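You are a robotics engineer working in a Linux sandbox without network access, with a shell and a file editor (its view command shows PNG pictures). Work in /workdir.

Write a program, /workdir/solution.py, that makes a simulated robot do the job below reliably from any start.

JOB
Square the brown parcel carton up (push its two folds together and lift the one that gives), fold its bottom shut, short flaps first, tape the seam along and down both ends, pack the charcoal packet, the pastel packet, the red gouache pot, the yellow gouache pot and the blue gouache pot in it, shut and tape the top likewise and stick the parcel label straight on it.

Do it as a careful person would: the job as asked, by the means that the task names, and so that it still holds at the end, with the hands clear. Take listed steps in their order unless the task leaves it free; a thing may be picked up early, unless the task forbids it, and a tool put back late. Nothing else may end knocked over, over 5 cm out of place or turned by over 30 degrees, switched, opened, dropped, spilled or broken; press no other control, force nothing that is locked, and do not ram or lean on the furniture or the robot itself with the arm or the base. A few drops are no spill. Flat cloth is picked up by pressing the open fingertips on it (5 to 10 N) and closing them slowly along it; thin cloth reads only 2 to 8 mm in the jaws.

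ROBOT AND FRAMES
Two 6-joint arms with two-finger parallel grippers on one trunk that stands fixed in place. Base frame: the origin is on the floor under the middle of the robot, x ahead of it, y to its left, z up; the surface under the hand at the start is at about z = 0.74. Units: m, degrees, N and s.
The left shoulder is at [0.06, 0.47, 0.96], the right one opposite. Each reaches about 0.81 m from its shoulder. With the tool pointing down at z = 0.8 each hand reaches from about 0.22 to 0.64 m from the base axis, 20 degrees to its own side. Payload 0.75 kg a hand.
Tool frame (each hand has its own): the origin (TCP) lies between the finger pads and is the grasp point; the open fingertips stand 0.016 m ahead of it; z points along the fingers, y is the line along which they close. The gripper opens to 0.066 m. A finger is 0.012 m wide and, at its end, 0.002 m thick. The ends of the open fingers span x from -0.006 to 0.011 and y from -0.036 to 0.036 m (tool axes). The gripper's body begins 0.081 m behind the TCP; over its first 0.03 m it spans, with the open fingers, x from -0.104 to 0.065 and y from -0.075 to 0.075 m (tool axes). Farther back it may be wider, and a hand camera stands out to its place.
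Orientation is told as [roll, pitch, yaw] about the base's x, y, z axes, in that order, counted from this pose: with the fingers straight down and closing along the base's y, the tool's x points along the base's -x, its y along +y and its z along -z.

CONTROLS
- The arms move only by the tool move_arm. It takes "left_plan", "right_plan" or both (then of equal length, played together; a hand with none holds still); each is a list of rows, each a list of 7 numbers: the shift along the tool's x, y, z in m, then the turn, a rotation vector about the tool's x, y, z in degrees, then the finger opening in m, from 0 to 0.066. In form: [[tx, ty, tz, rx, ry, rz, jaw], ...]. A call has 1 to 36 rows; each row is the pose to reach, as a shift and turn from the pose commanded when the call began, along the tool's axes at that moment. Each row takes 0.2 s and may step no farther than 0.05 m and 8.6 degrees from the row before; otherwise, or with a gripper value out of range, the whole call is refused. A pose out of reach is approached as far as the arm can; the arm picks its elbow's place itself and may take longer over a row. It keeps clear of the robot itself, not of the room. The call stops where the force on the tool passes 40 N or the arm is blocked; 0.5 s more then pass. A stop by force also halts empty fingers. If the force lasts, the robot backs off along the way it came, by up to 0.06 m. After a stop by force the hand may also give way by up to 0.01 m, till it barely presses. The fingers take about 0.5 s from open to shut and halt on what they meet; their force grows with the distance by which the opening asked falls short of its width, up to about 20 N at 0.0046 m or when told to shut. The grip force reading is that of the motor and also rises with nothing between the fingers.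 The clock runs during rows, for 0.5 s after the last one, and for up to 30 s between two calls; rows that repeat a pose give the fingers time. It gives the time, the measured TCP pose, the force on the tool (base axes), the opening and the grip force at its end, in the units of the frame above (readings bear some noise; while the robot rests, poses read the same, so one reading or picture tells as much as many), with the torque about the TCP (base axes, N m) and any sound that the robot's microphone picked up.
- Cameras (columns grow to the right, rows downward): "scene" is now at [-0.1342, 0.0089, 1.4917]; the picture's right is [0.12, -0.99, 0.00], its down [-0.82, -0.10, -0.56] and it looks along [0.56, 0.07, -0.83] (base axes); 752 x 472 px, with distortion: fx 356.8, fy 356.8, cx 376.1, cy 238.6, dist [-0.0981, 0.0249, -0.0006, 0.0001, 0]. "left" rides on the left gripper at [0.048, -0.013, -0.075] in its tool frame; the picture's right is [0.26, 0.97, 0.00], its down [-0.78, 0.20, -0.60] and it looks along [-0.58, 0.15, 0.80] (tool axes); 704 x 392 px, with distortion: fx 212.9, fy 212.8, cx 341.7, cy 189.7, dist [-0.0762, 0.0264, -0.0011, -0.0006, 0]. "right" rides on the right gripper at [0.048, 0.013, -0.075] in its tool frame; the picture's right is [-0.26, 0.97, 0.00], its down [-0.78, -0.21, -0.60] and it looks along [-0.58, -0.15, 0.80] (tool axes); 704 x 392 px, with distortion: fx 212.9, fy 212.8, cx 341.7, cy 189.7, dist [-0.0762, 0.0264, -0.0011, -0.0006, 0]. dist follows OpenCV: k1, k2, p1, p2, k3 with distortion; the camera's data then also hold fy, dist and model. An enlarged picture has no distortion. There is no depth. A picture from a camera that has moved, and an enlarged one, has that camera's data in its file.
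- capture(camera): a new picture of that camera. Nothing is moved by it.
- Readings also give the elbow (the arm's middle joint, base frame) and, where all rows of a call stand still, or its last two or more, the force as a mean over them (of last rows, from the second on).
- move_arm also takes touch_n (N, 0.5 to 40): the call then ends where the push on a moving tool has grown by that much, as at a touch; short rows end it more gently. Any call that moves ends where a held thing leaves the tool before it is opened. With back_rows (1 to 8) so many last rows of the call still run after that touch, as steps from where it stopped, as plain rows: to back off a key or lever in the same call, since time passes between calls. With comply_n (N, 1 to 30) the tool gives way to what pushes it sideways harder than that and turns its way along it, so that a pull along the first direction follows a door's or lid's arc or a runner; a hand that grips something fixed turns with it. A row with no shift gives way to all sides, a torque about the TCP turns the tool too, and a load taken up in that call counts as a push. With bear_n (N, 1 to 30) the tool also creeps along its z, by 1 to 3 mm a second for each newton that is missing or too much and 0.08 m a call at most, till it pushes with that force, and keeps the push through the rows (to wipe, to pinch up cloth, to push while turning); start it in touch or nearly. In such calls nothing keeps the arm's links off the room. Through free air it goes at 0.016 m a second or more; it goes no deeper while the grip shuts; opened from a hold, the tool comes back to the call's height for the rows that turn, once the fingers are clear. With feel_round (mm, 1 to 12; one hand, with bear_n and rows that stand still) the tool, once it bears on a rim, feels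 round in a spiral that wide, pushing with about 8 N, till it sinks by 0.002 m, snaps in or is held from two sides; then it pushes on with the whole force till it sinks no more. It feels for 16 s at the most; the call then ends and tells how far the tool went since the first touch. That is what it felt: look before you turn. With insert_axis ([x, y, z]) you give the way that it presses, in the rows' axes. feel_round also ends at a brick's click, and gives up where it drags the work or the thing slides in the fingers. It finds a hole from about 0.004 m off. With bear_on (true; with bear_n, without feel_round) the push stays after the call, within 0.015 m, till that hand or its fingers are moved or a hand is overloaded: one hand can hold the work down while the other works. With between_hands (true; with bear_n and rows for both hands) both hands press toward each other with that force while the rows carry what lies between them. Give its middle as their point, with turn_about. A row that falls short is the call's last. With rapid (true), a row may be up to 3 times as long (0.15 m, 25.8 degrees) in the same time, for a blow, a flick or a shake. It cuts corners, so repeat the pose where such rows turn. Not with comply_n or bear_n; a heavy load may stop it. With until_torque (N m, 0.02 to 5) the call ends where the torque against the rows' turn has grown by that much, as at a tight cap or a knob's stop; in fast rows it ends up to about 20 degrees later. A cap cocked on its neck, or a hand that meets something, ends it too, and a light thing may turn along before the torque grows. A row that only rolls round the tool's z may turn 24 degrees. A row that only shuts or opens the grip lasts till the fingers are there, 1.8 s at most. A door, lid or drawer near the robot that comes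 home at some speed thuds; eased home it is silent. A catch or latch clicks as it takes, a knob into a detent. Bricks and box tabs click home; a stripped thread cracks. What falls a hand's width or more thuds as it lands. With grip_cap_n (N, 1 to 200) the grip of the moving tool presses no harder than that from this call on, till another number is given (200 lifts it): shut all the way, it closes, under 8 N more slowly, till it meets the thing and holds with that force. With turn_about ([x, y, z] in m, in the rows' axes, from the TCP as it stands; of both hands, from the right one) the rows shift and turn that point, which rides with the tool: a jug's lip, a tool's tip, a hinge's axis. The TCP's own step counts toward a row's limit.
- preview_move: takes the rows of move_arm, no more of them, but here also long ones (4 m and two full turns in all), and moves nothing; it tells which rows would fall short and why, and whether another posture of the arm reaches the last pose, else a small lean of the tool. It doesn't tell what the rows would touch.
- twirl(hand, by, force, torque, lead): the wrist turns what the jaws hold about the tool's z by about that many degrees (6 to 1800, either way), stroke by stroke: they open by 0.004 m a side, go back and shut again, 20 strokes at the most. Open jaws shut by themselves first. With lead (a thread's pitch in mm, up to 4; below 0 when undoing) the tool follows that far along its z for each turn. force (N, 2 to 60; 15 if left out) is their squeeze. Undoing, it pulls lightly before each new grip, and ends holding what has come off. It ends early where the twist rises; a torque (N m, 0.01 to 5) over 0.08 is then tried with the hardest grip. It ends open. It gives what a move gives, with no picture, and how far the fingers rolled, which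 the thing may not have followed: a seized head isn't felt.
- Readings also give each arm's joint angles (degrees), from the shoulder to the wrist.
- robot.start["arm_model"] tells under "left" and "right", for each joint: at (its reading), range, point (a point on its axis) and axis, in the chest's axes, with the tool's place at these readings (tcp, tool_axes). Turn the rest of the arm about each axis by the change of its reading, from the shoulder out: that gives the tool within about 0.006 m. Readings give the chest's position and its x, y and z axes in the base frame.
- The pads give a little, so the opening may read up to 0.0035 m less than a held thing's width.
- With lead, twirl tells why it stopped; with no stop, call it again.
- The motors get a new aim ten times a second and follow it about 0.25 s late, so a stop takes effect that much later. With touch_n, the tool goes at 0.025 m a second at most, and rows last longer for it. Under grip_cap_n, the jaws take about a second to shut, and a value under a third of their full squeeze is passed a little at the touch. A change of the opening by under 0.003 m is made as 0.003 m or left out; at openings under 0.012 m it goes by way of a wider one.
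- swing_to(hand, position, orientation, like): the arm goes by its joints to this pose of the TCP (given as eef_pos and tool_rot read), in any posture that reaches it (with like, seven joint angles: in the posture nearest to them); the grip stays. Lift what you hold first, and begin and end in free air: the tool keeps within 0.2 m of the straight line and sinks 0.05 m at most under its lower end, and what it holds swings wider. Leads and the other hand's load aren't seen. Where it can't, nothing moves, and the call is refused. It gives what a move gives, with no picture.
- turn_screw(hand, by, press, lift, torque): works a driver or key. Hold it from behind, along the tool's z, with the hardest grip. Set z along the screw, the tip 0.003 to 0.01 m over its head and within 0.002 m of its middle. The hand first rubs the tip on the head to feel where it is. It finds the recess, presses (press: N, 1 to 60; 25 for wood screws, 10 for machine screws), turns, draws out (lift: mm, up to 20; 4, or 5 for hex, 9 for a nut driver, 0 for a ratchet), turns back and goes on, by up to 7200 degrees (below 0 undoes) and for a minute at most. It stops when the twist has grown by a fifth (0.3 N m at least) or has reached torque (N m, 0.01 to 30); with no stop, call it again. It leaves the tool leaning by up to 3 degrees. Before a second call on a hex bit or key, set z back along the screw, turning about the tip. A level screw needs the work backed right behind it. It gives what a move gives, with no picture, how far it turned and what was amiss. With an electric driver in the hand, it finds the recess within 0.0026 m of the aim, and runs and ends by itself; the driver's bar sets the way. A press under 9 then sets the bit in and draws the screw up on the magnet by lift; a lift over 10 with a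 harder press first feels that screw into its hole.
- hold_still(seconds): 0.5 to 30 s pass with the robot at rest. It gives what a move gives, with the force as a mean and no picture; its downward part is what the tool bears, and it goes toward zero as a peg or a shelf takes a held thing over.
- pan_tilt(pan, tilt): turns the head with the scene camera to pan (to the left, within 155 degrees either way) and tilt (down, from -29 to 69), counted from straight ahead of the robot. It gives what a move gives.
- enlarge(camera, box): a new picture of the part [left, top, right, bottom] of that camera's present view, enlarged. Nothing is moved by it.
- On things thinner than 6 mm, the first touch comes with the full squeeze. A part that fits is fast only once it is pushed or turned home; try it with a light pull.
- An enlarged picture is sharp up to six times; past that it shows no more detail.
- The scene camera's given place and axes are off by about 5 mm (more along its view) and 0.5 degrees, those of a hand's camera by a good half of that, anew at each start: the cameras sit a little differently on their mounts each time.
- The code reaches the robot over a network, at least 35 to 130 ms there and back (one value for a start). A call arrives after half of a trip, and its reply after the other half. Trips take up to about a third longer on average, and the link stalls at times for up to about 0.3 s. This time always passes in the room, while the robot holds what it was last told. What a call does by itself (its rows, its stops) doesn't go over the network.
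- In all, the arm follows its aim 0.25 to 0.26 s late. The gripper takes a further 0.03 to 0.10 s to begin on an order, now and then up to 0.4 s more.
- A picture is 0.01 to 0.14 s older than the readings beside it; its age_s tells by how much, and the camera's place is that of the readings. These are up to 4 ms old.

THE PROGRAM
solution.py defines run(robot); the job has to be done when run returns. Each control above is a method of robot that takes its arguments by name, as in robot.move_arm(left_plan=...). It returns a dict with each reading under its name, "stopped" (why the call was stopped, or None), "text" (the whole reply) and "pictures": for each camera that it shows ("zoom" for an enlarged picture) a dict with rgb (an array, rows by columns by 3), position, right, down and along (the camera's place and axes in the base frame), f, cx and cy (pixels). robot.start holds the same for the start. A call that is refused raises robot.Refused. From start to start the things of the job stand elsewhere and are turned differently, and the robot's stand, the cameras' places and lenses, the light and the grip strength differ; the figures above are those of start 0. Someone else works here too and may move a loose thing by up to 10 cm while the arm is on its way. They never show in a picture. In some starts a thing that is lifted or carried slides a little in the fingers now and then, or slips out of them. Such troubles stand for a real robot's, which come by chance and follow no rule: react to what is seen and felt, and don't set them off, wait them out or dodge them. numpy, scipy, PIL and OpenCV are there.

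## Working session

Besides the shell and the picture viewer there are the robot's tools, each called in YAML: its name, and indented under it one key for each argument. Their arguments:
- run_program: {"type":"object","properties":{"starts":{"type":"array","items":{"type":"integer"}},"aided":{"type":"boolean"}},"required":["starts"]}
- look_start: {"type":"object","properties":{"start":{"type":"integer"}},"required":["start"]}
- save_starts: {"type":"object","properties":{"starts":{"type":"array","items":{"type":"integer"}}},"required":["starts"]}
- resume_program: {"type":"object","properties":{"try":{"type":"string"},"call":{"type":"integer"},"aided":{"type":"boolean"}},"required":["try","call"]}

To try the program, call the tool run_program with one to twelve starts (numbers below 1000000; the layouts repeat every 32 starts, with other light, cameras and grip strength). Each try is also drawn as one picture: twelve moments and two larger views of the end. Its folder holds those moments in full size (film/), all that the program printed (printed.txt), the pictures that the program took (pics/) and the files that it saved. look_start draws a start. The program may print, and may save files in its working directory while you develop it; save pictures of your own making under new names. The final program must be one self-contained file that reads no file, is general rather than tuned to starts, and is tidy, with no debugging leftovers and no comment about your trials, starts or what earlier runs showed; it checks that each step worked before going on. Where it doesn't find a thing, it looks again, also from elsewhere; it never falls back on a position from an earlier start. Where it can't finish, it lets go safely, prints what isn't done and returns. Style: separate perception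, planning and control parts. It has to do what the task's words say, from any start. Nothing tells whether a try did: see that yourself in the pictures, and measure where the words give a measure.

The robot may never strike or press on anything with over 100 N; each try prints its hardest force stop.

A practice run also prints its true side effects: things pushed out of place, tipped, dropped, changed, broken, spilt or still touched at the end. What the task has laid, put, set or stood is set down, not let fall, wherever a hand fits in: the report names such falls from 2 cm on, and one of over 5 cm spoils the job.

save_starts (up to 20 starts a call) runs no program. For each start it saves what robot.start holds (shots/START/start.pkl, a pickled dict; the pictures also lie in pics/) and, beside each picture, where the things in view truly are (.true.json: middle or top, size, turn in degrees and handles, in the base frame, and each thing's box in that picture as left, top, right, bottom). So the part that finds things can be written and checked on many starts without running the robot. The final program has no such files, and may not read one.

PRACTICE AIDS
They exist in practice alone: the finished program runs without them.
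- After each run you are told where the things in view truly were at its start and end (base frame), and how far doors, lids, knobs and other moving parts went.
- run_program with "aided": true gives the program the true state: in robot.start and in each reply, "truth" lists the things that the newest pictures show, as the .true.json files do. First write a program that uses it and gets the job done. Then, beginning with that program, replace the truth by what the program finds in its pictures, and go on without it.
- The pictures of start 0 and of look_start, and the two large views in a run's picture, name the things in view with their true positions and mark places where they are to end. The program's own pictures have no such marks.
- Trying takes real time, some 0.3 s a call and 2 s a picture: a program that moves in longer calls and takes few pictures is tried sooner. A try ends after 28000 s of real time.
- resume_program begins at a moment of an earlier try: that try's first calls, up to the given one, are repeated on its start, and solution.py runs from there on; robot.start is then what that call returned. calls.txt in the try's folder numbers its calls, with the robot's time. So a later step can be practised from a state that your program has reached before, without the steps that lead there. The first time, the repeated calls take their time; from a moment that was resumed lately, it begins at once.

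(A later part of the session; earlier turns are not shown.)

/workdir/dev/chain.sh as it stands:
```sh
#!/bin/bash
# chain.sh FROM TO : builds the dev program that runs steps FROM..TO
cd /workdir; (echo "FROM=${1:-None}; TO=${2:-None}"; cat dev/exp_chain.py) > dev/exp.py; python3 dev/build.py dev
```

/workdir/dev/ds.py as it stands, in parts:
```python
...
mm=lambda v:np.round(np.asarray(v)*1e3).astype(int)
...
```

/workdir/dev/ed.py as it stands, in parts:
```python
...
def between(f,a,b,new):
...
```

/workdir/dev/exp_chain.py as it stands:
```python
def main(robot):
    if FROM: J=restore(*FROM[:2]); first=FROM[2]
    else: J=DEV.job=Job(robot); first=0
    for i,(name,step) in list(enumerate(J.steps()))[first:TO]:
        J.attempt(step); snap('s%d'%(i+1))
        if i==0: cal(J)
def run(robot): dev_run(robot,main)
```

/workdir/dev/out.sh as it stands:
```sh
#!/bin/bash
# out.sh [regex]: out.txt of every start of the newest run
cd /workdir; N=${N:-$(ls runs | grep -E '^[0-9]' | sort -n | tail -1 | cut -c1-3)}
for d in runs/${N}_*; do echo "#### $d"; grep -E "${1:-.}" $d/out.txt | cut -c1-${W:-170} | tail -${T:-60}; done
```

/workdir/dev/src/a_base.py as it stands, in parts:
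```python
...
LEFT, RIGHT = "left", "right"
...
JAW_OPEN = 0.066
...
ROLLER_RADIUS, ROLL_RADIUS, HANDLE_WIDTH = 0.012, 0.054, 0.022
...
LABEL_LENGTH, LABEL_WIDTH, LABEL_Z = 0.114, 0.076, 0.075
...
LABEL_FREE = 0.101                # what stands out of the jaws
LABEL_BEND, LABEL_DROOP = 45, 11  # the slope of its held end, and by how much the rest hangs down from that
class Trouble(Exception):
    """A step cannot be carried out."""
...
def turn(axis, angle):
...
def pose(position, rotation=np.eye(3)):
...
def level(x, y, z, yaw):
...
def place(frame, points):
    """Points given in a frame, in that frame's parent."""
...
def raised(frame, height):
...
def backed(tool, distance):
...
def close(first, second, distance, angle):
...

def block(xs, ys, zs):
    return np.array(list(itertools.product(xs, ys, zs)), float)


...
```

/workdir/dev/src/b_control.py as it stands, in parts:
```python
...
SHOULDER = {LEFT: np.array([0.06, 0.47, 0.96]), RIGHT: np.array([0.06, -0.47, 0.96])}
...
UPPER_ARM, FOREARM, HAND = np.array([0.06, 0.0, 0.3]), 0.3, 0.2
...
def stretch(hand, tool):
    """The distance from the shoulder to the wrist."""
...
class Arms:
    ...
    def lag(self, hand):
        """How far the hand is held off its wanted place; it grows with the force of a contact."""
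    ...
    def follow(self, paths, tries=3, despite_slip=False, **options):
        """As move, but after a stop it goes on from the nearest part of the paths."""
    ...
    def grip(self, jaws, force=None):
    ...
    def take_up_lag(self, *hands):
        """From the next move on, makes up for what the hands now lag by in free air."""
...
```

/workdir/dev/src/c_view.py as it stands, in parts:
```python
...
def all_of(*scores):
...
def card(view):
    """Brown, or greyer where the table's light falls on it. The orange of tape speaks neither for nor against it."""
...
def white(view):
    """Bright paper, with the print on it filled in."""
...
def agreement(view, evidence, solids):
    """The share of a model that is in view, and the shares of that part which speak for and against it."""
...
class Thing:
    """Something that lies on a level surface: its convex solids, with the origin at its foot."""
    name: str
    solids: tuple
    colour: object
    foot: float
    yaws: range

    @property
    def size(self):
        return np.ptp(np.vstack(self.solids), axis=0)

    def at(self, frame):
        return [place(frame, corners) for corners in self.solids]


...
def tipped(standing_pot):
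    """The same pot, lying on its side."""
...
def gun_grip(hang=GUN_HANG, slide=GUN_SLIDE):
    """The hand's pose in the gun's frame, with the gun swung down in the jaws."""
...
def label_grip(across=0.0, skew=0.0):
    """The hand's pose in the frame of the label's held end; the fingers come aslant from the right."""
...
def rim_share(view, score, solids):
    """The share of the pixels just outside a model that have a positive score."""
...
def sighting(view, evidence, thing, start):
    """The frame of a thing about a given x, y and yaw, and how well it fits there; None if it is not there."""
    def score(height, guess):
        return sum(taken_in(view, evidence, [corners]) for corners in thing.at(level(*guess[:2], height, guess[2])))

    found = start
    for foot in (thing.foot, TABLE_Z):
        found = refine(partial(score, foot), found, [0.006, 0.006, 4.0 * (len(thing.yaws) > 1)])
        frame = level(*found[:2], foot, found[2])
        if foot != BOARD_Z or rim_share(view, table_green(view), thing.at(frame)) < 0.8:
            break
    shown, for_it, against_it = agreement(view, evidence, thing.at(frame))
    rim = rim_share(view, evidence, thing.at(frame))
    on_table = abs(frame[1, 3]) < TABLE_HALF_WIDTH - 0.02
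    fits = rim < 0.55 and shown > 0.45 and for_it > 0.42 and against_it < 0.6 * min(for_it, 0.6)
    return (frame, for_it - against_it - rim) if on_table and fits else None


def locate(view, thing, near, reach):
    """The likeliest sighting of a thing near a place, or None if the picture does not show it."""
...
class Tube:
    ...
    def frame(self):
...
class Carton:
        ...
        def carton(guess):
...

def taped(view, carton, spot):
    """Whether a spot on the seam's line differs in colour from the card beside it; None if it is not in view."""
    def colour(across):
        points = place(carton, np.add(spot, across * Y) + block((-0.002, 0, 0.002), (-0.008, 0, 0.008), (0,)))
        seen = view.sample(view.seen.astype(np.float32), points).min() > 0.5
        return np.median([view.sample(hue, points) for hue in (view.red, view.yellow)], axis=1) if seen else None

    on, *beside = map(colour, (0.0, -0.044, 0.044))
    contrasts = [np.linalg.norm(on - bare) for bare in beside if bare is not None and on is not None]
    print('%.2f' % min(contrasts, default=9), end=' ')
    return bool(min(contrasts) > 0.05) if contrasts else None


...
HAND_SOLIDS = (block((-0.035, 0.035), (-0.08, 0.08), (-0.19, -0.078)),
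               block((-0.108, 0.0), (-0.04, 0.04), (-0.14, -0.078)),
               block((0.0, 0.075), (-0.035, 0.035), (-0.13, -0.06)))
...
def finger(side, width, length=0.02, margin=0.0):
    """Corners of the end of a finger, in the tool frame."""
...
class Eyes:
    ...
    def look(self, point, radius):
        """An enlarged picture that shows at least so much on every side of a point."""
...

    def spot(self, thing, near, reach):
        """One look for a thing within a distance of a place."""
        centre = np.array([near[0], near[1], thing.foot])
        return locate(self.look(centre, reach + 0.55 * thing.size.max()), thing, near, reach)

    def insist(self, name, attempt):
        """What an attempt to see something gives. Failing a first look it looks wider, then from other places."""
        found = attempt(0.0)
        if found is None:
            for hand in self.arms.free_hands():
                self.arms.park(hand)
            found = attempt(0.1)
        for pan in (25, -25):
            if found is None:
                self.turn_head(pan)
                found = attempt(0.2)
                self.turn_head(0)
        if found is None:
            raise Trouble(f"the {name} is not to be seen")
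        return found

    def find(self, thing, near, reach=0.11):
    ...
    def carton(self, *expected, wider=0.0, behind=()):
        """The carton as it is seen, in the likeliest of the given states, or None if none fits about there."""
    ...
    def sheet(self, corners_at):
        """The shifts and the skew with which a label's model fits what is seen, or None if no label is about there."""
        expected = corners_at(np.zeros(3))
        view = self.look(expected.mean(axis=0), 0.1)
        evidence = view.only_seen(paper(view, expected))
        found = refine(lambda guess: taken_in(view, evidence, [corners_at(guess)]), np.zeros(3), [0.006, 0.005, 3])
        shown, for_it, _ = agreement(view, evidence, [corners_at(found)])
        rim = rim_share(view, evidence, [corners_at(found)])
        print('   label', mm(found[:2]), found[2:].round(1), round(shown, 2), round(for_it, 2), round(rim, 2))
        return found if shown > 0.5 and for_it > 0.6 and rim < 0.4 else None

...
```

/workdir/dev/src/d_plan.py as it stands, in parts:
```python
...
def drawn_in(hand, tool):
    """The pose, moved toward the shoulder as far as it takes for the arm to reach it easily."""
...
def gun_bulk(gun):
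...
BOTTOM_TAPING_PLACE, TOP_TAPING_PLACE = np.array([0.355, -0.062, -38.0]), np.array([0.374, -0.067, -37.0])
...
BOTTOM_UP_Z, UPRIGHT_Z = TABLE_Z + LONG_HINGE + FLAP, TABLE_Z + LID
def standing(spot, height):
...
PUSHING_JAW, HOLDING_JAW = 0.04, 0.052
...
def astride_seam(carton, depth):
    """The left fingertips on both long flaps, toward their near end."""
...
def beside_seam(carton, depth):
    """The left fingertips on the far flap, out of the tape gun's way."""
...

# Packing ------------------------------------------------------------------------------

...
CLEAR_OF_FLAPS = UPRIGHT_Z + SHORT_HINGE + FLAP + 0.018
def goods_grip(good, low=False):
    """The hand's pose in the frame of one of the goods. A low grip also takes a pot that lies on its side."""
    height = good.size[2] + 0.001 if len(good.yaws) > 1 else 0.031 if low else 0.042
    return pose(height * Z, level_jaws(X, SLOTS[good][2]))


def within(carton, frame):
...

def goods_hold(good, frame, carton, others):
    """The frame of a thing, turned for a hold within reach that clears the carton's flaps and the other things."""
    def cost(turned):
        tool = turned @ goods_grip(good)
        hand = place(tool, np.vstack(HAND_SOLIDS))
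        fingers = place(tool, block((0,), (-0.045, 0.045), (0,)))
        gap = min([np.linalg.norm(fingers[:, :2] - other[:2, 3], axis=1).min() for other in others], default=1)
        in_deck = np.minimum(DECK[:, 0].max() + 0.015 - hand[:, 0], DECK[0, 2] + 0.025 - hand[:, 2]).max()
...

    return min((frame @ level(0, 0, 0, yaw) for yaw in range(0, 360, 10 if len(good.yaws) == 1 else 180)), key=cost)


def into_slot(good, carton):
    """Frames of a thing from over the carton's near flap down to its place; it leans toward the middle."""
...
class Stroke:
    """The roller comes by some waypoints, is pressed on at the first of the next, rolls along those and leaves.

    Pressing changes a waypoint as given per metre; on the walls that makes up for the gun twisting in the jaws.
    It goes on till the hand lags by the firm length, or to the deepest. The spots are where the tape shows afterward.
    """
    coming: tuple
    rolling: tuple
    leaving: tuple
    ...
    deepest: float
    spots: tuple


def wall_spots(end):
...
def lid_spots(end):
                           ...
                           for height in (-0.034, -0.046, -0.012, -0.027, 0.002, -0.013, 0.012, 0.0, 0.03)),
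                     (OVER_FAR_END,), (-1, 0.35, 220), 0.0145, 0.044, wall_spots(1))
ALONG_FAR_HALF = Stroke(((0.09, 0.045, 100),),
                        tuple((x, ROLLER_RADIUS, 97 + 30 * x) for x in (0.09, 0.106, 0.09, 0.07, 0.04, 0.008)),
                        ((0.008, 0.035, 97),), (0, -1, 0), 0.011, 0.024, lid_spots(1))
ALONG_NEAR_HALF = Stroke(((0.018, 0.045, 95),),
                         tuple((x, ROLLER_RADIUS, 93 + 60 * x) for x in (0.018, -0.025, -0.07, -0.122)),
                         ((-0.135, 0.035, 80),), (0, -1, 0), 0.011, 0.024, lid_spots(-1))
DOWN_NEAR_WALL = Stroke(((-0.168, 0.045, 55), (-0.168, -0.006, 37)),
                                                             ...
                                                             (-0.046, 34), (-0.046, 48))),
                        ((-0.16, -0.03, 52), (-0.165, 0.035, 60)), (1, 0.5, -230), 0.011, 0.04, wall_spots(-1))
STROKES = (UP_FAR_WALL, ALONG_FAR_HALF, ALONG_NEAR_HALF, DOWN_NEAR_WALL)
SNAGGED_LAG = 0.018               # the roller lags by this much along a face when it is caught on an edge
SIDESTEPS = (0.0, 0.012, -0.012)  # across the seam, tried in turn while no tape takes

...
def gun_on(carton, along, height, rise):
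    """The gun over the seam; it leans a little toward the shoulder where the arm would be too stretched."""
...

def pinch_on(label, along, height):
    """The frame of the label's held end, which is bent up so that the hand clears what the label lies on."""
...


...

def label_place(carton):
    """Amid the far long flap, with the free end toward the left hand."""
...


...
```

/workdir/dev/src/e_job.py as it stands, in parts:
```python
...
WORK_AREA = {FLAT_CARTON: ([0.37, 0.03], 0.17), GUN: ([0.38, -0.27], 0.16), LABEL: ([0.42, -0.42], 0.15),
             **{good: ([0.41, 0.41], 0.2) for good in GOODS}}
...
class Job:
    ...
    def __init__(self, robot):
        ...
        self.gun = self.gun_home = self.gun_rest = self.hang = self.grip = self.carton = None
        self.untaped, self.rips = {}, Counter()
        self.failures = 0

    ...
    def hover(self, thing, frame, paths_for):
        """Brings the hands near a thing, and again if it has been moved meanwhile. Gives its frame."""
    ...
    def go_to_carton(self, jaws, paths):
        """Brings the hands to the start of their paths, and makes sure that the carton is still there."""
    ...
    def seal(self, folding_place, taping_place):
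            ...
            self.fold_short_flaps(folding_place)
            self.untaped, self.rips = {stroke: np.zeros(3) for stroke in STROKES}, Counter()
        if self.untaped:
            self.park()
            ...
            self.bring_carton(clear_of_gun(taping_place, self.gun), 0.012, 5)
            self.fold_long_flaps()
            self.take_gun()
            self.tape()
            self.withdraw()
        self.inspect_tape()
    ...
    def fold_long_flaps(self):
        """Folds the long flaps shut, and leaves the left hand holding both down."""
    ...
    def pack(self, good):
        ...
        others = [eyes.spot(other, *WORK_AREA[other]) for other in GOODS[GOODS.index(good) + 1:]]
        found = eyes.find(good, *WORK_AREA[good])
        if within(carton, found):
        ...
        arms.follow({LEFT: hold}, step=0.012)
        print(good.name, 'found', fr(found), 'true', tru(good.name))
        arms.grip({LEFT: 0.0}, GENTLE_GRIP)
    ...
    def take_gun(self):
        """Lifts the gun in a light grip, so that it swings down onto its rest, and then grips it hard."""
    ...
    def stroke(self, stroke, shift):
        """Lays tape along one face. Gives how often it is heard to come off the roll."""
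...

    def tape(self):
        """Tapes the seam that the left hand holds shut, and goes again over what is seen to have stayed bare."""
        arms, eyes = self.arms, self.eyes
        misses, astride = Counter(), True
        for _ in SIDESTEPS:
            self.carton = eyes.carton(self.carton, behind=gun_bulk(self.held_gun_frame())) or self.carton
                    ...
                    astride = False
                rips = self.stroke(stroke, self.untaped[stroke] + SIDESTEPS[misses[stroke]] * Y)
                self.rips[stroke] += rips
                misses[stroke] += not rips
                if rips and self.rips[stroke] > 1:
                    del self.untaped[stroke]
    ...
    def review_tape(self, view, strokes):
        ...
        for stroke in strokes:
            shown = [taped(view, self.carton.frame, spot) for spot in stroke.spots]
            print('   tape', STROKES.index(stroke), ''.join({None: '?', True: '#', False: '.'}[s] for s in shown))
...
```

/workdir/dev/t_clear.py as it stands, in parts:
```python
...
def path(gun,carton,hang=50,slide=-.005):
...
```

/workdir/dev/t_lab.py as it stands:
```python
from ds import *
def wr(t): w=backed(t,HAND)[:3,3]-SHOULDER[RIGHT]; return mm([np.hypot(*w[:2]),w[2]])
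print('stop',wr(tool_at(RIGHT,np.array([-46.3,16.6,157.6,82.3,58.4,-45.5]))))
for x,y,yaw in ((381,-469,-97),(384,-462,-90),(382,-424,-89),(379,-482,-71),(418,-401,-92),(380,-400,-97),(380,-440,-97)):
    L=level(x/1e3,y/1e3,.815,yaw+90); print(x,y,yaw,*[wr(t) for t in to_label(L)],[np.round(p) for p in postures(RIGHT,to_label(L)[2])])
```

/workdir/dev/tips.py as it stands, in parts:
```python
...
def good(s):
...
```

View /workdir/dev/a.png

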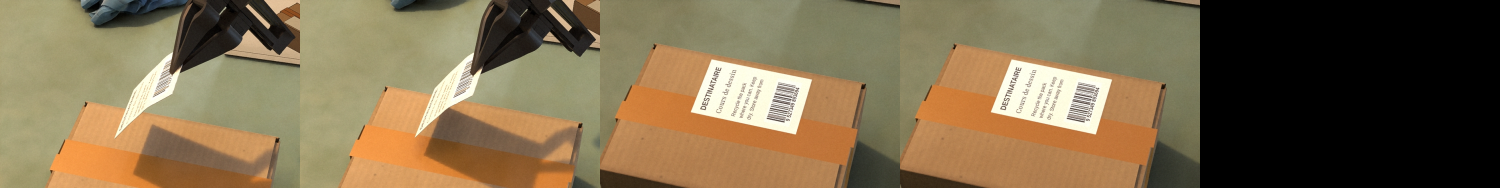

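```bash
cd /workdir/dev && cat > /tmp/e1.py <<'E'
import sys; sys.path.insert(0,'/workdir/dev'); from ed import *
between(C,'    def spot(self, thing, near, reach):','    def insist(','''    def spot(self, thing, near, reach):
        """One look for a thing within a distance of a place. Gives its frame, or None."""
        view = self.look(np.array([near[0], near[1], thing.foot]), reach + 0.55 * thing.size.max())
        seen = locate(view, thing, near, reach)
        return None if seen is None else seen[0]

    def shape_of(self, good, near, reach):
        """One of the goods as it stands, or tipped if it is a pot and that fits the picture clearly better."""
        view = self.look(np.array([near[0], near[1], good.foot]), reach + 0.03)
        shapes = [good] + [tipped(good)] * good.round
        marks = [-1.0 if seen is None else seen[1] for seen in (locate(view, shape, near, reach) for shape in shapes)]
        print('   marks', np.round(marks, 2))
        return shapes[-1] if marks[-1] > marks[0] + 0.15 else good

''')
sub(C,'''    def at(self, frame):
        return [place(frame, corners) for corners in self.solids]
''','''    @property
    def round(self):
        return len(self.yaws) == 1

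    def at(self, frame):
        return [place(frame, corners) for corners in self.solids]
''')
sub(C,'4.0 * (len(thing.yaws) > 1)','0.0 if thing.round else 4.0')
sub(C,'''        rim = rim_share(view, evidence, [corners_at(found)])
''','''        rim = rim_share(view, evidence, [corners_at(found)])
        bare_card = agreement(view, all_of(card(view), -white(view)), [corners_at(found)])[1]
''')
sub(C,"round(rim, 2))\n        return found if shown > 0.5 and for_it > 0.6 and rim < 0.4 else","round(rim, 2), round(bare_card, 2))\n        return found if shown > 0.5 and for_it > 0.6 and rim < 0.4 and bare_card < 0.7 else")
sub(P,'height = good.size[2] + 0.001 if len(good.yaws) > 1 else 0.031 if low else 0.042','height = good.size[2] + 0.001 if not good.round else 0.031 if low else 0.042')
sub(P,'''def goods_hold(good, frame, carton, others):
    """The frame of a thing, turned for a hold within reach that clears the carton's flaps and the other things."""
    def cost(turned):
        tool = turned @ goods_grip(good)
''','''def goods_hold(shape, frame, grip, carton, others):
    """The hand on a thing, turned for a hold within reach that clears the carton's flaps and the other things."""
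    def cost(turned):
        tool = turned @ grip
''')
sub(P,'for yaw in range(0, 360, 10 if len(good.yaws) == 1 else 180)), key=cost)','for yaw in range(0, 360, 10 if shape.round else 180)), key=cost) @ grip')
between(P,'def pinch_on(','def label_place(','''NEAREST_WRIST = 0.2  # to the shoulder's upright axis; any nearer and the arm meets the robot's body


def pinch_on(label, along, height, bend=LABEL_BEND):
    """The frame of the label's held end, which is bent up so that the hand clears what the label lies on."""
    return label @ pose([LABEL_LENGTH / 2 - LABEL_FREE + along, 0.0, height], turn(Y, bend))


def at_feeder(label, along, height):
    """The hand at the label's end; it is steeper where the feeder stands close to the robot."""
    bends = [LABEL_BEND + 25, LABEL_BEND + 12, LABEL_BEND]
    wrists = [backed(pinch_on(label, along, height, bend) @ label_grip(), HAND)[:3, 3] - SHOULDER[RIGHT] for bend in bends]
    bend = np.interp(-NEAREST_WRIST, [-np.hypot(*wrist[:2]) for wrist in wrists], bends)
    return pinch_on(label, along, height, bend) @ label_grip()


def to_label(label):
    return [at_feeder(label, *offset) for offset in ((-0.015, 0.08), (-0.025, 0.02), (-0.025, 0), (0, 0))]


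def peeling(label):
    return [at_feeder(label, *offset) for offset in ((0.005, 0.025), (0.02, 0.055), (0.035, 0.085), (0.04, 0.15))]


''')
between(J,'        found = eyes.find(good, *WORK_AREA[good])','        print(good.name','''        shape = eyes.shape_of(good, *WORK_AREA[good]) if self.failures else good
        found = eyes.find(shape, *WORK_AREA[good])
        if within(carton, found):
            return
        way_in = [frame @ grip for frame in into_slot(good, carton)]

        def way_down(frame):
            hold = goods_hold(shape, frame, grip, carton, [other for other in others if other is not None])
            return [drawn_in(LEFT, raised(hold, CLEAR_OF_FLAPS - frame[2, 3])), raised(hold, 0.05), hold]

        arms.grip({LEFT: JAW_OPEN})
        found = self.hover(shape, found, lambda frame: {LEFT: way_down(frame) + way_down(frame)[:1] + way_in})
        high, above, hold = way_down(found)
        arms.follow({LEFT: [high, above]}, hold=1)
        arms.take_up_lag(LEFT)
        seen = eyes.spot(shape, found[:2, 3], 0.11)
        print('   above', None if seen is None else mm(seen[:2, 3] - found[:2, 3]))
        if seen is not None and not close(seen, found, 0.014, 15):
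            raise Trouble(f"the {good.name} has been moved")
        arms.follow({LEFT: hold}, step=0.012)
        if arms.lag(LEFT)[2] > 0.007:
            raise Trouble(f"a finger has come down on the {good.name}")
''')
E
python3 /tmp/e1.py; python3 t_lab.py; python3 - <<'E'
from ds import *
for x,y,yaw in ((381,-469,-97),(384,-462,-90),(382,-424,-89),(379,-482,-71),(418,-401,-92),(380,-400,-97),(380,-440,-97),(380,-400,-71)):
    L=level(x/1e3,y/1e3,.815,yaw+90); print(x,y,yaw,[int(np.degrees(np.arcsin(-t[2,2]/.7071))) for t in to_label(L)+peeling(L)])
E
N=069 ./out.sh 'grip l' | grep -o 'e\[.*\]' | awk '{print $NF}' | tr -d ']' | sort -n | uniq -c | tr '\n' ';'
```

```text
stop [174 -28]
381 -469 -97 [199  50] [200  -2] [200 -22] [203 -39] [array([-42.,  16., 153.,  77.,  56., -31.]), array([ -42.,   16.,  153., -103.,  -56.,  149.])]
384 -462 -90 [216  41] [209 -19] [209 -39] [227 -39] [array([-44.,  21., 150.,  76.,  62., -45.]), array([ -44.,   21.,  150., -104.,  -62.,  135.])]
382 -424 -89 [200  47] [200  -5] [200 -25] [207 -39] [array([-34.,  17., 153.,  79.,  57., -34.]), array([ -34.,   17.,  153., -101.,  -57.,  146.])]
379 -482 -71 [300  41] [296 -19] [296 -39] [307 -39] [array([-47.,  27., 132.,  52.,  72., -36.]), array([ -47.,   27.,  132., -128.,  -72.,  144.])]
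418 -401 -92 [204  41] [200 -14] [200 -34] [218 -39] [array([-23.,  19., 152.,  97.,  57., -42.]), array([-23.,  19., 152., -83., -57., 138.])]
380 -400 -97 [200  74] [194  16] [194  -4] [200 -13] [array([-21.,  10., 154.,  81.,  49.,  -6.]), array([-21.,  10., 154., -99., -49., 174.])]
380 -440 -97 [200  65] [200  10] [200 -10] [200 -25] [array([-32.,  12., 153.,  76.,  52., -15.]), array([ -32.,   12.,  153., -104.,  -52.,  165.])]
381 -469 -97 [50, 55, 55, 45, 45, 45, 45, 45]
384 -462 -90 [45, 45, 45, 45, 45, 45, 45, 45]
382 -424 -89 [48, 53, 53, 45, 45, 45, 45, 45]
379 -482 -71 [45, 45, 45, 45, 45, 45, 45, 45]
418 -401 -92 [45, 47, 47, 45, 45, 45, 45, 45]
380 -400 -97 [68, 70, 70, 61, 59, 52, 45, 45]
380 -440 -97 [60, 64, 64, 53, 50, 45, 45, 45]
380 -400 -71 [45, 45, 45, 45, 45, 45, 45, 45]
      1 -7;      5 -4;      6 -3;     10 -2;     16 -1;      6 0;      2 1;
```

```bash
cd /workdir/dev && grep -n "class Carton" -A26 src/c_view.py | cut -c1-170; awk '/== s13/,/TROUBLE/' ../runs/069_start74/out.txt | grep -v '^   seen\|^   z' | cut -c1-230 | head -40; grep -n "def gunrep" -A10 overlay.py | cut -c1-260
```

```text
351:class Carton:
352-    """The standing carton, and by how much its upper flaps are folded in."""
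353-    frame: np.ndarray
354-    short: tuple = (0.0, 0.0)
355-    long: tuple = (0.0, 0.0)
356-
357-    def solids(self):
358-        solids = [block((-END, END), (-SIDE, SIDE), (TABLE_Z - self.frame[2, 3], LONG_HINGE))]
359-        for angles, axis, reach, half, height in ((self.short, X, END, SIDE - 0.006, SHORT_HINGE),
360-                                                  (self.long, Y, SIDE, END - 0.004, LONG_HINGE)):
361-            for side, angle in zip((-1, 1), angles):
362-                cos, sin = cos_sin(angle)
363-                axes = np.column_stack([cos * Z - sin * side * axis, np.cross(Z, axis), sin * Z + cos * side * axis])
364-                hinge = side * (reach - CARD / 2) * axis + height * Z
365-                solids.append(place(pose(hinge, axes), block((0, FLAP), (-half, half), (-CARD / 2, CARD / 2))))
366-        return [place(self.frame, corners) for corners in solids]
367-
368-    def sprung(self):
369-        """The states that it may be in once its folded long flaps are let go."""
370-        return [replace(self, long=(angle, angle)) for angle in (0, 45, 90)]
371-
372-    def fitted(self, view, evidence):
373-        def carton(guess):
374-            return Carton(level(*guess[:2], self.frame[2, 3], guess[2]), self.short, tuple(guess[3:]))
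375-
376-        return fit_carton(view, evidence, carton, [*self.frame[:2, 3], yaw_of(self.frame), *self.long],
377-                          [6 * (angle < 80) for angle in self.long])
== s13 @436 t=962.9
[444] short1 l p[372 133 827] e[ 0 -4  5] w39 | r p[350 -37 828] e[4 3 6] w40
[445] short l p[373 137 821] e[ -1 -13   9] w39 | r p[345 -43 820] e[1 9 9] w40
   gun at [ 352 -290  740] y12 rest [ 345 -293  740] y12 red tape gun [ 347 -294  769] y11.0 t0
461 carry 0 gap -9 give 8 hold z -6 rest 21 wallz 792 F 17 -23
462 carry 4 gap -9 give 9 hold z -6 rest 21 wallz 792 F 10 -15
[474] long l p[379   4 863] e[ 4 -1 14] w52 | r p[382 -90 862] e[ 0  5 12] w41
   T bb=90 bt=90 fb=90 ft=90 lt=90 rt=90
[478] astride l p[343  -9 864] e[ 9  0 16] w53 | r p[ 462 -392 1167] e[-1  1 -2] w41
   T bt=90 fb=90 ft=89 lb=89 lt=90 rt=90
[485] lifted r p[ 395 -298  947] e[ 2 -1  1] w22 q[  27    7  103    0   70 -165]
   gun 48.0 0 0.96 0.81 roller err [4 3 8]
   gun 48.0 0 0.97 0.82 roller err [4 3 7]
510 93 15 129 > 100 -24 11 126 e 1 8 b 381 -49 -33 depth 46 rips 1 shift [0 0 0]
   gun 43.0 0 0.94 0.71 roller err [ 8 11  6]
526 8 3 97 > 4 -4 10 99 e 0 12 b 381 -49 -33 depth 9 rips 4 shift [0 0 0]
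   gun 41.0 0 0.89 0.71 roller err [ 3 -1 11]
541 -122 2 85 > -129 -4 4 88 e -3 7 b 381 -51 -33 depth 12 rips 3 shift [0 0 0]
   gun 39.0 0 0.73 0.77 roller err [5 1 1]
560 -105 -31 41 > -142 -16 -53 53 e -9 -1 b 381 -52 -33 depth 32 rips 4 shift [0 0 0]
0.36 0.35 0.36 0.40 0.41 0.35 0.32 0.33 0.01    tape 1 ########.
0.36 0.39 0.50 0.51 0.49 0.56 0.61 0.58 0.57    tape 2 #########
0.43 0.41 0.40    tape 3 ###
   gun 44.0 -11 0.98 0.83 roller err [-4 -9  8]
   gun 45.0 -11 0.98 0.8 roller err [-3 -3  8]
586 91 15 129 > 101 -24 10 126 e -3 9 b 381 -52 -33 depth 48 rips 1 shift [0 0 0]
   gun 36.0 -11 0.94 0.68 roller err [ 4 18 -2]
603 8 2 97 > 13 24 13 99 e 0 11 b 381 -52 -33 depth 10 rips 0 shift [8 0 0]
0.37 0.34 0.38 0.41 0.41 0.36 0.33 0.34 0.01    tape 1 ########.
0.37 0.39 0.50 0.49 0.49 0.56 0.60 0.58 0.58    tape 2 #########
0.42 0.42 0.39    tape 3 ###
   gun 41.0 -13 0.97 0.75 roller err [ 0 -1  1]
   gun 42.0 -13 0.93 0.72 roller err [-2  1  5]
625 8 -11 97 > -4 -5 10 104 e -2 12 b 381 -52 -33 depth 23 rips 7 shift [ 8 12  0]
0.35 0.35 0.36 0.41 0.37 0.34 0.32 0.33 0.01    tape 1 ########.
0.37 0.38 0.50 0.49 0.49 0.56 0.61 0.59 0.58    tape 2 #########
0.42 0.42 0.38    tape 3 ###
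   gun 42.0 -17 0.97 0.77 roller err [ -5 -14   7]
   gun 42.0 -16 0.96 0.76 roller err [ -4 -11   6]
[636] flat r p[ 298 -318  757] e[ 1  1 -2] w20
76:def gunrep(J,w):
77-    if DEV.dry: return
78-    C=trueframe(J.carton.frame); T=truegun(J.arms.measured(RIGHT)@invert(J.grip)); L=invert(C)@T if T is not None else np.eye(4); r=DEV.log[-1][3]
79-    return ' '.join(map(str,(DEV.n,*mm(w[:2]),int(w[2]),'>',*mm(place(L,ROLLER)-LID*Z),round(np.degrees(np.arctan2(-L[2,0],L[0,0]))),'e',*mm(J.roller_lag()@C[:3,:3])[::2],'b',*mm(C[:2,3]),round(yaw_of(C)))))
80-def cal(J): c=J.eyes.calibration; print('cal',len(c.sightings),len(c.touches)//3,mm(c.mount[:3,3]),turn_vector(c.mount[:3,:3]).round(1),c.offset[LEFT].round(1),c.offset[RIGHT].round(1))
81-def tru(name):
82-    t=DEV.truth.get(name); return t and '%s %s y%s t%s'%(name,mm(t.get('centre',t.get('top'))),t.get('yaw'),t.get('tilt'))
83-def fr(F): return 'None' if F is None else '%s y%.0f'%(mm(F[:3,3]),yaw_of(F))
84-def dev_run(robot,main):
85-    sys.stdout=open('out.txt','w',buffering=1); DEV.dry=getattr(robot,'dry',False) is True; DEV.robot=robot
86-    try: main(robot)
```

```bash
cd /workdir/dev && cat > /tmp/e1.py <<'E'
import sys; sys.path.insert(0,'/workdir/dev'); from ed import *
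sub(A,'''def block(xs''','''def moved(first, second, distance, angle):
    """Whether a thing that looks the same from both ends has another place in two frames."""
    return not any(close(first @ level(0, 0, 0, yaw), second, distance, angle) for yaw in (0, 180))


def block(xs''')
sub(J,'if seen is not None and not close(seen, found, 0.014, 15):','if seen is not None and moved(seen, found, 0.014, 15):')
sub(C,'def taped(view, carton, spot):\n    """Whether a spot on the seam\'s line differs in colour from the card beside it;','def taped(view, carton, spot, contrast):\n    """Whether a spot on the seam\'s line differs so much in colour from the card beside it;')
sub(C,'min(contrasts) > 0.05) if','min(contrasts) > contrast) if')
sub(J,'taped(view, self.carton.frame, spot) for','taped(view, self.carton.frame, spot, stroke.contrast) for')
sub(P,'''    It goes on till the hand lags by the firm length, or to the deepest. The spots are where the tape shows afterward.
''','''    It goes on till the hand lags by the firm length, or to the deepest. Afterward the tape shows at the spots, with
    more than the given contrast.
''')
sub(P,'    spots: tuple\n','    spots: tuple\n    contrast: float\n')
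sub(P,'0.044, wall_spots(1))','0.044, wall_spots(1), 0.22)')
sub(P,'''ALONG_FAR_HALF = Stroke(((0.09, 0.045, 100),),
                        tuple((x, ROLLER_RADIUS, 97 + 30 * x) for x in (0.09, 0.106, 0.09, 0.07, 0.04, 0.008)),
                        ((0.008, 0.035, 97),), (0, -1, 0), 0.011, 0.024, lid_spots(1))''','''ALONG_FAR_HALF = Stroke(((0.09, 0.045, 87),),
                        tuple((x, ROLLER_RADIUS, np.interp(x, [0.008, 0.07], [96, 85]))
                              for x in (0.09, 0.106, 0.09, 0.07, 0.04, 0.008)),
                        ((0.008, 0.035, 96),), (0, -1, 0), 0.011, 0.024, lid_spots(1), 0.06)''')
sub(P,'0.024, lid_spots(-1))','0.024, lid_spots(-1), 0.06)')
sub(P,'0.04, wall_spots(-1))','0.04, wall_spots(-1), 0.075)')
sub(P,'SIDESTEPS = (0.0, 0.012, -0.012)  # across the seam, tried in turn while no tape takes','SIDESTEPS = (0.0, 0.011, -0.011)  # across the seam, tried in turn while a stroke leaves bare spots')
sub(J,'self.untaped, self.rips = {}, Counter()','self.untaped, self.rips, self.passes = {}, Counter(), Counter()')
sub(J,'            self.untaped, self.rips = {stroke: np.zeros(3) for stroke in STROKES}, Counter()\n','            self.untaped, self.rips, self.passes = {stroke: np.zeros(3) for stroke in STROKES}, Counter(), Counter()\n')
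sub(J,'''            self.fold_long_flaps()
            self.take_gun()
            self.tape()
''','''            loose = min(self.carton.long) < 80 or self.rips[ALONG_FAR_HALF] < 2
            if loose:
                self.fold_long_flaps()
            else:
                self.steady_lid()
            self.take_gun()
            self.tape(astride=loose)
''')
sub(J,'''    # Packing ----''','''    def steady_lid(self):
        """Puts the left hand beside a seam that stays shut by itself."""
        path = [beside_seam(self.carton.frame, depth) for depth in (-0.08, -0.02, 0.016)]
        self.go_to_carton({LEFT: HOLDING_JAW}, {LEFT: path})
        self.arms.follow({LEFT: path}, step=0.015)
        self.arms.busy.add(LEFT)

    # Packing ----''')
sub(J,'    def tape(self):','    def tape(self, astride):')
sub(J,'        misses, astride = Counter(), True\n','')
sub(J,'''                rips = self.stroke(stroke, self.untaped[stroke] + SIDESTEPS[misses[stroke]] * Y)
                self.rips[stroke] += rips
                misses[stroke] += not rips
''','''                rips = self.stroke(stroke, self.untaped[stroke] + SIDESTEPS[self.passes[stroke] % len(SIDESTEPS)] * Y)
                self.rips[stroke] += rips
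                self.passes[stroke] += 1
''')
E
python3 /tmp/e1.py; cat t_clear2.py | head -30; ./chain.sh; LAB='.38 -.44' LY=-7 python3 dry.py '!|TROUBLE|Error|ERROR' | grep -v 'SNAG\|q3min 49\|apart\|over deck\|body z' | head -20
```

```text
from ds import *
def boxgap(carton,pts):
    p=place(invert(carton),pts); lo=np.array([-END,-SIDE,TABLE_Z-carton[2,3]]); hi=np.array([END,SIDE,LID])
    d=np.maximum(np.maximum(lo-p,p-hi),0); return np.linalg.norm(d,axis=1).min()
for name,spot,z in(('bottom',BOTTOM_TAPING_PLACE,BOTTOM_UP_Z),('top',TOP_TAPING_PLACE,UPRIGHT_Z)):
  for sh,dy in((0,0),(.02,0),(.02,4),(.03,6),(.04,8),(.04,12)):
    carton=standing(spot+[-.005,sh-.008,dy],z); o=[]; allp=[]
    gun=level(.345,-.267,TABLE_Z,12)
    for s in STROKES:
        w=list(s.coming)+[np.array(x)+s.deepest*.7*np.array(s.pressing) for x in s.rolling]+list(s.leaving)
        T=[gun_on(carton,*x)@gun_grip() for x in w]; allp+=T
        o.append(max(stretch(RIGHT,t) for t in T))
    P=lifting(gun)+[f@gun_grip() for f in way_to_seam(gun,carton)]+allp
    q=posture_for(RIGHT,[gun_hold(gun)]+P,PARK_JOINTS); Q=[]
    if q is not None:
        for t in P: q=nearest_posture(RIGHT,t,q); Q.append(q)
    Q=np.array(Q)
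    L=[on_long_flap(LEFT,carton,a) for a in(-46,-10,30,60,90)]+[astride_seam(carton,.016),beside_seam(carton,.016),raised(on_long_flap(LEFT,carton,-46),.08)]
    o.append(max(stretch(LEFT,t) for t in L))
    h=sliding_hold(carton); o.append(max(stretch(hd,h.at(hd,carton,.02)) for hd in HANDS))
    hand=np.vstack([place(t,np.vstack(HAND_SOLIDS)) for t in allp]); near=hand[hand[:,0]<.2]
    print(name,sh,dy,mm(o),'gap',mm(min(boxgap(carton,np.vstack(gun_bulk(pivoted(gun,a)))) for a in range(0,51,7))),'deck',mm(near[:,2].min()-.833),'cornerx',mm(place(carton,[-END,-SIDE,0])[0]),len(Q) and (Q.min(0)[3:].round(),Q.max(0)[3:].round()),h.across)
ERROR IndexError('too many indices for array: array is 1-dimensional, but 2 were indexed')
 t 72
```

```bash
cd /workdir/dev && grep -n "locate\|spot\|goods_hold\|def sheet" dry.py dry_patch.py overlay.py exp_chain.py | cut -c1-220; LAB='.38 -.44' LY=-7 python3 dry.py '' 2>&1 | tail -12 | cut -c1-200
```

```text
dry.py:30:def _locate(v,t,near,reach):
dry.py:35:S.locate=_locate
dry_patch.py:7:_loc=S.locate
dry_patch.py:8:S.locate=lambda v,t,near,reach:S.level(*{'c':(.528,.525),'p':(.456,.481),'r':(.338,.28),'y':(.291,.434),'b':(.379,.434)}[t.name[0]],t.foot,-59) if t in S.GOODS else _loc(v,t,near,reach)
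dry_patch.py:15:_lcr=S.locate
dry_patch.py:19:S.locate=_l2
== s1 @26 t=0.0
cal 0 0 [0 0 0] [0. 0. 0.] [0. 0. 0. 0. 0. 0.] [0. 0. 0. 0. 0. 0.]
invert:110 < cost:1287 < gun_aside:1291 < draw_gun_aside:1835 < attempt:1747 < main:2521 < dev_run:2492 
ERROR IndexError('too many indices for array: array is 1-dimensional, but 2 were indexed')
 t 72
```

```bash
cd /workdir/dev && cat >> dry_patch.py <<'E'
_plain=S.locate
S.locate=lambda *a:(lambda f:None if f is None else (f,.5))(_plain(*a))
E
LAB='.38 -.44' LY=-7 python3 dry.py '!|TROUBLE|Error|ERROR' | grep -v 'SNAG\|q3min 49\|apart\|over deck\|body z' | head -20 | cut -c1-200; python3 - <<'E'
from ds import *
from scipy.spatial import ConvexHull
def cloud(S,n=4000):
    r=np.random.default_rng(0); o=[]
    for c in S:
        w=r.dirichlet(np.ones(len(c))*.08,n); o.append(w@c); o.append(c)
    return np.vstack(o)
from scipy.spatial import cKDTree
c=standing(TOP_TAPING_PLACE,UPRIGHT_Z)
for nm,t in(('astride',astride_seam(c,.002)),('beside',beside_seam(c,.002))):
    L=cKDTree(cloud([place(t,x) for x in HAND_SOLIDS]+[place(t,finger(s,HOLDING_JAW,.095)) for s in(-1,1)]))
    for w in ALONG_FAR_HALF.coming+ALONG_FAR_HALF.rolling:
        g=gun_on(c,*w); h=g@gun_grip(); print(nm,np.round(w,3),mm(L.query(cloud(gun_bulk(g)+[place(h,x) for x in HAND_SOLIDS]))[0].min()),mm(stretch(RIGHT,h)),end=' | ')
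    print()
E
```

```text
   ! left glides 13 mm from carton in carry_by_walls:2005 self.park()
ERROR TypeError("<lambda>() missing 2 required positional arguments: 'start' and 'steps'")
 t 352
astride [ 0.09   0.045 87.   ] 101 497 | astride [ 0.09   0.012 85.   ] 99 476 | astride [ 0.106  0.012 85.   ] 115 480 | astride [ 0.09   0.012 85.   ] 99 476 | astride [ 0.07   0.012 85.   ] 79 472 | astride [ 0.04   0.012 90.323] 60 472 | astride [ 0.008  0.012 96.   ] 35 469 | 
beside [ 0.09   0.045 87.   ] 77 497 | beside [ 0.09   0.012 85.   ] 76 476 | beside [ 0.106  0.012 85.   ] 90 480 | beside [ 0.09   0.012 85.   ] 76 476 | beside [ 0.07   0.012 85.   ] 60 472 | beside [ 0.04   0.012 90.323] 48 472 | beside [ 0.008  0.012 96.   ] 35 469 | 
```

```bash
cd /workdir/dev && grep -n "refine" dry*.py | cut -c1-200; sed -i 's/S.refine=lambda [a-z,]*start,steps/S.refine=lambda f,start,steps/' dry.py dry_patch.py; grep -n "refine" dry*.py | cut -c1-200;  LAB='.38 -.44' LY=-7 python3 dry.py '!|TROUBLE|Error|ERROR' | grep -v 'SNAG\|q3min 49\|apart\|over deck\|body z' | head -20 | cut -c1-200
```

```text
dry.py:27:S.refine=lambda v,e,f,start,steps:np.array(start,float); S.agreement=lambda *a:(1,1,0)
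dry.py:27:S.refine=lambda f,start,steps:np.array(start,float); S.agreement=lambda *a:(1,1,0)
   ! left glides 13 mm from carton in carry_by_walls:2005 self.park()
   ! right glides 16 mm from carton in tape:2278 self.move_gun(off_carton(carton, self.held_gun_frame()) + [b
   ! left glides 19 mm from carton in go_to_carton:1797 self.reach(paths)
   ! right glides 19 mm from carton in go_to_carton:1797 self.reach(paths)
 t 1153
```

run_program:
  starts: [40,39,46,74,47,64,67,70,73,76]
  aided: true

```text
start 40: the program ran to its end; ended at 1355 s after 635 calls; force stops 0; side effects: none; picture: runs/070_start40/film.png
truly, at the start (base frame, m): brown parcel carton middle [0.381, 0.14, 0.742], turned -88.0 degrees; charcoal packet middle [0.545, 0.393, 0.76], turned -84.0 degrees; brown parcel carton inside top [0.336, 0.138, 0.828], turned -88.0 degrees; pastel packet middle [0.46, 0.384, 0.759], turned -84.0 degrees; red gouache pot middle [0.301, 0.322, 0.774], turned -84.0 degrees; yellow gouache pot middle [0.292, 0.412, 0.774], turned -84.0 degrees; blue gouache pot middle [0.371, 0.375, 0.774], turned -84.0 degrees; parcel label middle [0.423, -0.427, 0.815], turned -94.0 degrees; brown parcel carton back bottom flap middle [0.293, -0.033, 0.752], turned to 0.0 degrees (shut 90.0, open 0.0); brown parcel carton back wall middle [0.387, -0.03, 0.752], turned to 178.0 degrees (shut 90.0, open 0.0); brown parcel carton front bottom flap middle [0.287, 0.137, 0.742], turned to 0.0 degrees (shut 90.0, open 0.0); brown parcel carton left bottom flap middle [0.29, 0.172, 0.749], turned to 0.0 degrees (shut 90.0, open 0.0); parcel goods board middle [0.421, 0.38, 0.744], turned -84.0 degrees; brown parcel carton left wall middle [0.38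, 0.175, 0.749], turned to 2.0 degrees (shut 90.0, open 0.0); brown parcel carton back top flap middle [0.481, -0.027, 0.752], turned to 0.0 degrees (shut 90.0, open 0.0); brown parcel carton front top flap middle [0.475, 0.143, 0.742], turned to 0.0 degrees (shut 90.0, open 0.0)
truly, at the end (base frame, m): brown parcel carton middle [0.431, -0.004, 0.792], turned -105.0 degrees; charcoal packet middle [0.362, 0.073, 0.759], turned -13.0 degrees; brown parcel carton inside top [0.347, 0.017, 0.748], turned -105.0 degrees; pastel packet middle [0.335, -0.027, 0.758], turned -15.0 degrees; red gouache pot middle [0.402, 0.007, 0.769], turned -98.0 degrees; yellow gouache pot middle [0.298, 0.032, 0.77], turned -98.0 degrees; blue gouache pot middle [0.353, 0.02, 0.769], turned -98.0 degrees; parcel label middle [0.388, 0.0, 0.845], turned -15.0 degrees; parcel goods board middle [0.421, 0.38, 0.744], turned -84.0 degrees; brown parcel carton left top flap middle [0.366, 0.095, 0.839], turned to 90.0 degrees (shut 90.0, open 0.0); brown parcel carton left wall middle [0.378, 0.137, 0.792], turned to 91.1 degrees (shut 90.0, open 0.0); brown parcel carton right top flap middle [0.329, -0.057, 0.837], turned to 92.4 degrees (shut 90.0, open 0.0); red tape gun middle [0.388, -0.256, 0.769], turned 2.0 degrees; brown parcel carton right wall middle [0.317, -0.099, 0.792], turned to 91.1 degrees (shut 90.0, open 0.0); label feeder middle [0.449, -0.429, 0.777], turned -94.0 degrees; brown parcel carton back top flap middle [0.306, 0.032, 0.843], turned to 90.1 degrees (shut 90.0, open 0.0)
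truly, parts that move: brown parcel carton back bottom flap turns from 90 (shut) to 0 (open) degrees: 0 at the start, 0 to 90.4 on the way, 90 at the end; brown parcel carton back wall turns from 90 (shut) to 0 (open) degrees: 178 at the start, 45 to 178 on the way, 88.9 at the end; brown parcel carton front bottom flap turns from 90 (shut) to 0 (open) degrees: 0 at the start, 0 to 90.4 on the way, 90 at the end; brown parcel carton left bottom flap turns from 90 (shut) to 0 (open) degrees: 0 at the start, -8.5 to 157.4 on the way, 89.7 at the end; brown parcel carton left wall turns from 90 (shut) to 0 (open) degrees: 2 at the start, 2 to 135 on the way, 91.1 at the end; brown parcel carton back top flap turns from 90 (shut) to 0 (open) degrees: 0 at the start, -55.2 to 90.3 on the way, 90.1 at the end; brown parcel carton front top flap turns from 90 (shut) to 0 (open) degrees: 0 at the start, -57.4 to 90.4 on the way, 90.3 at the end; brown parcel carton left top flap turns from 90 (shut) to 0 (open) degrees: 0 at the start, -8 to 141.5 on the way, 90 at the end

start 39: the program ran to its end; ended at 1387 s after 651 calls; force stops 0; side effects: none; picture: runs/070_start39/film.png
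truly, at the start (base frame, m): brown parcel carton middle [0.345, 0.148, 0.742], turned -95.0 degrees; charcoal packet middle [0.31, 0.381, 0.76], turned 104.0 degrees; brown parcel carton inside top [0.301, 0.152, 0.828], turned -95.0 degrees; pastel packet middle [0.392, 0.401, 0.759], turned 104.0 degrees; red gouache pot middle [0.542, 0.484, 0.774], turned 104.0 degrees; yellow gouache pot middle [0.563, 0.397, 0.774], turned 104.0 degrees; blue gouache pot middle [0.48, 0.423, 0.774], turned 104.0 degrees; parcel label middle [0.448, -0.425, 0.815], turned -88.0 degrees; brown parcel carton back wall middle [0.33, -0.022, 0.752], turned to 178.0 degrees (shut 90.0, open 0.0); brown parcel carton back top flap middle [0.423, -0.03, 0.752], turned to 0.0 degrees (shut 90.0, open 0.0); brown parcel carton back bottom flap middle [0.236, -0.013, 0.752], turned to 0.0 degrees (shut 90.0, open 0.0); brown parcel carton front top flap middle [0.439, 0.139, 0.742], turned to 0.0 degrees (shut 90.0, open 0.0); parcel goods board middle [0.431, 0.411, 0.744], turned 104.0 degrees; brown parcel carton left wall middle [0.348, 0.182, 0.749], turned to 2.0 degrees (shut 90.0, open 0.0); brown parcel carton left top flap middle [0.438, 0.174, 0.749], turned to 0.0 degrees (shut 90.0, open 0.0); brown parcel carton front bottom flap middle [0.252, 0.156, 0.742], turned to 0.0 degrees (shut 90.0, open 0.0)
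truly, at the end (base frame, m): brown parcel carton middle [0.437, -0.004, 0.792], turned -104.0 degrees; charcoal packet middle [0.367, 0.072, 0.759], turned 165.0 degrees; brown parcel carton inside top [0.353, 0.018, 0.748], turned -104.0 degrees; pastel packet middle [0.34, -0.031, 0.758], turned 166.0 degrees; red gouache pot middle [0.404, 0.006, 0.77], turned 89.0 degrees; yellow gouache pot middle [0.303, 0.032, 0.769], turned 90.0 degrees; blue gouache pot middle [0.352, 0.016, 0.769], turned 89.0 degrees; parcel label middle [0.395, 0.001, 0.845], turned -15.0 degrees; parcel goods board middle [0.431, 0.411, 0.744], turned 104.0 degrees; brown parcel carton left top flap middle [0.372, 0.096, 0.839], turned to 89.9 degrees (shut 90.0, open 0.0); brown parcel carton left wall middle [0.383, 0.137, 0.792], turned to 91.1 degrees (shut 90.0, open 0.0); brown parcel carton right top flap middle [0.335, -0.057, 0.839], turned to 89.9 degrees (shut 90.0, open 0.0); red tape gun middle [0.379, -0.282, 0.769], turned 0.0 degrees; brown parcel carton right wall middle [0.323, -0.099, 0.792], turned to 91.1 degrees (shut 90.0, open 0.0); label feeder middle [0.474, -0.424, 0.777], turned -88.0 degrees; brown parcel carton front top flap middle [0.395, 0.007, 0.843], turned to 90.2 degrees (shut 90.0, open 0.0)
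truly, parts that move: brown parcel carton back wall turns from 90 (shut) to 0 (open) degrees: 178 at the start, 45 to 178 on the way, 88.9 at the end; brown parcel carton back top flap turns from 90 (shut) to 0 (open) degrees: 0 at the start, -56 to 90.3 on the way, 90 at the end; brown parcel carton back bottom flap turns from 90 (shut) to 0 (open) degrees: 0 at the start, 0 to 90.4 on the way, 90 at the end; brown parcel carton front top flap turns from 90 (shut) to 0 (open) degrees: 0 at the start, -59.1 to 90.3 on the way, 90.2 at the end; brown parcel carton left wall turns from 90 (shut) to 0 (open) degrees: 2 at the start, 2 to 135 on the way, 91.1 at the end; brown parcel carton left top flap turns from 90 (shut) to 0 (open) degrees: 0 at the start, -8.5 to 141.5 on the way, 89.9 at the end; brown parcel carton front bottom flap turns from 90 (shut) to 0 (open) degrees: 0 at the start, 0 to 90.4 on the way, 90 at the end; brown parcel carton left bottom flap turns from 90 (shut) to 0 (open) degrees: 0 at the start, -8.7 to 155.4 on the way, 89.7 at the end

start 46: the program ran to its end; ended at 1354 s after 633 calls; force stops 0; side effects: none; picture: runs/070_start46/film.png
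truly, at the start (base frame, m): brown parcel carton middle [0.31, 0.098, 0.742], turned -73.0 degrees; charcoal packet middle [0.27, 0.429, 0.76], turned 84.0 degrees; brown parcel carton inside top [0.267, 0.086, 0.828], turned -73.0 degrees; pastel packet middle [0.354, 0.42, 0.759], turned 84.0 degrees; red gouache pot middle [0.523, 0.449, 0.774], turned 84.0 degrees; yellow gouache pot middle [0.514, 0.359, 0.774], turned 84.0 degrees; blue gouache pot middle [0.444, 0.411, 0.774], turned 84.0 degrees; parcel label middle [0.381, -0.469, 0.815], turned -97.0 degrees; brown parcel carton back wall middle [0.359, -0.064, 0.752], turned to 178.0 degrees (shut 90.0, open 0.0); brown parcel carton back bottom flap middle [0.269, -0.091, 0.752], turned to 0.0 degrees (shut 90.0, open 0.0); brown parcel carton front bottom flap middle [0.22, 0.072, 0.742], turned to 0.0 degrees (shut 90.0, open 0.0); brown parcel carton left wall middle [0.3, 0.132, 0.749], turned to 2.0 degrees (shut 90.0, open 0.0); brown parcel carton left bottom flap middle [0.214, 0.106, 0.749], turned to 0.0 degrees (shut 90.0, open 0.0); brown parcel carton back top flap middle [0.448, -0.038, 0.752], turned to 0.0 degrees (shut 90.0, open 0.0); brown parcel carton front top flap middle [0.4, 0.125, 0.742], turned to 0.0 degrees (shut 90.0, open 0.0); brown parcel carton left top flap middle [0.386, 0.158, 0.749], turned to 0.0 degrees (shut 90.0, open 0.0)
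truly, at the end (base frame, m): brown parcel carton middle [0.434, -0.002, 0.792], turned -104.0 degrees; charcoal packet middle [0.367, 0.074, 0.759], turned 164.0 degrees; brown parcel carton inside top [0.35, 0.019, 0.748], turned -104.0 degrees; pastel packet middle [0.337, -0.027, 0.758], turned -14.0 degrees; red gouache pot middle [0.405, 0.01, 0.769], turned 65.0 degrees; yellow gouache pot middle [0.301, 0.034, 0.769], turned 69.0 degrees; blue gouache pot middle [0.353, 0.023, 0.769], turned 69.0 degrees; parcel label middle [0.388, 0.003, 0.845], turned -14.0 degrees; parcel goods board middle [0.394, 0.416, 0.744], turned 84.0 degrees; brown parcel carton left top flap middle [0.368, 0.097, 0.839], turned to 90.0 degrees (shut 90.0, open 0.0); red tape gun middle [0.358, -0.308, 0.769], turned -1.0 degrees; brown parcel carton left wall middle [0.38, 0.139, 0.792], turned to 91.1 degrees (shut 90.0, open 0.0); brown parcel carton right top flap middle [0.332, -0.056, 0.839], turned to 90.0 degrees (shut 90.0, open 0.0); brown parcel carton right wall middle [0.321, -0.098, 0.792], turned to 91.1 degrees (shut 90.0, open 0.0); label feeder middle [0.407, -0.473, 0.777], turned -97.0 degrees; brown parcel carton front top flap middle [0.392, 0.008, 0.843], turned to 90.2 degrees (shut 90.0, open 0.0)
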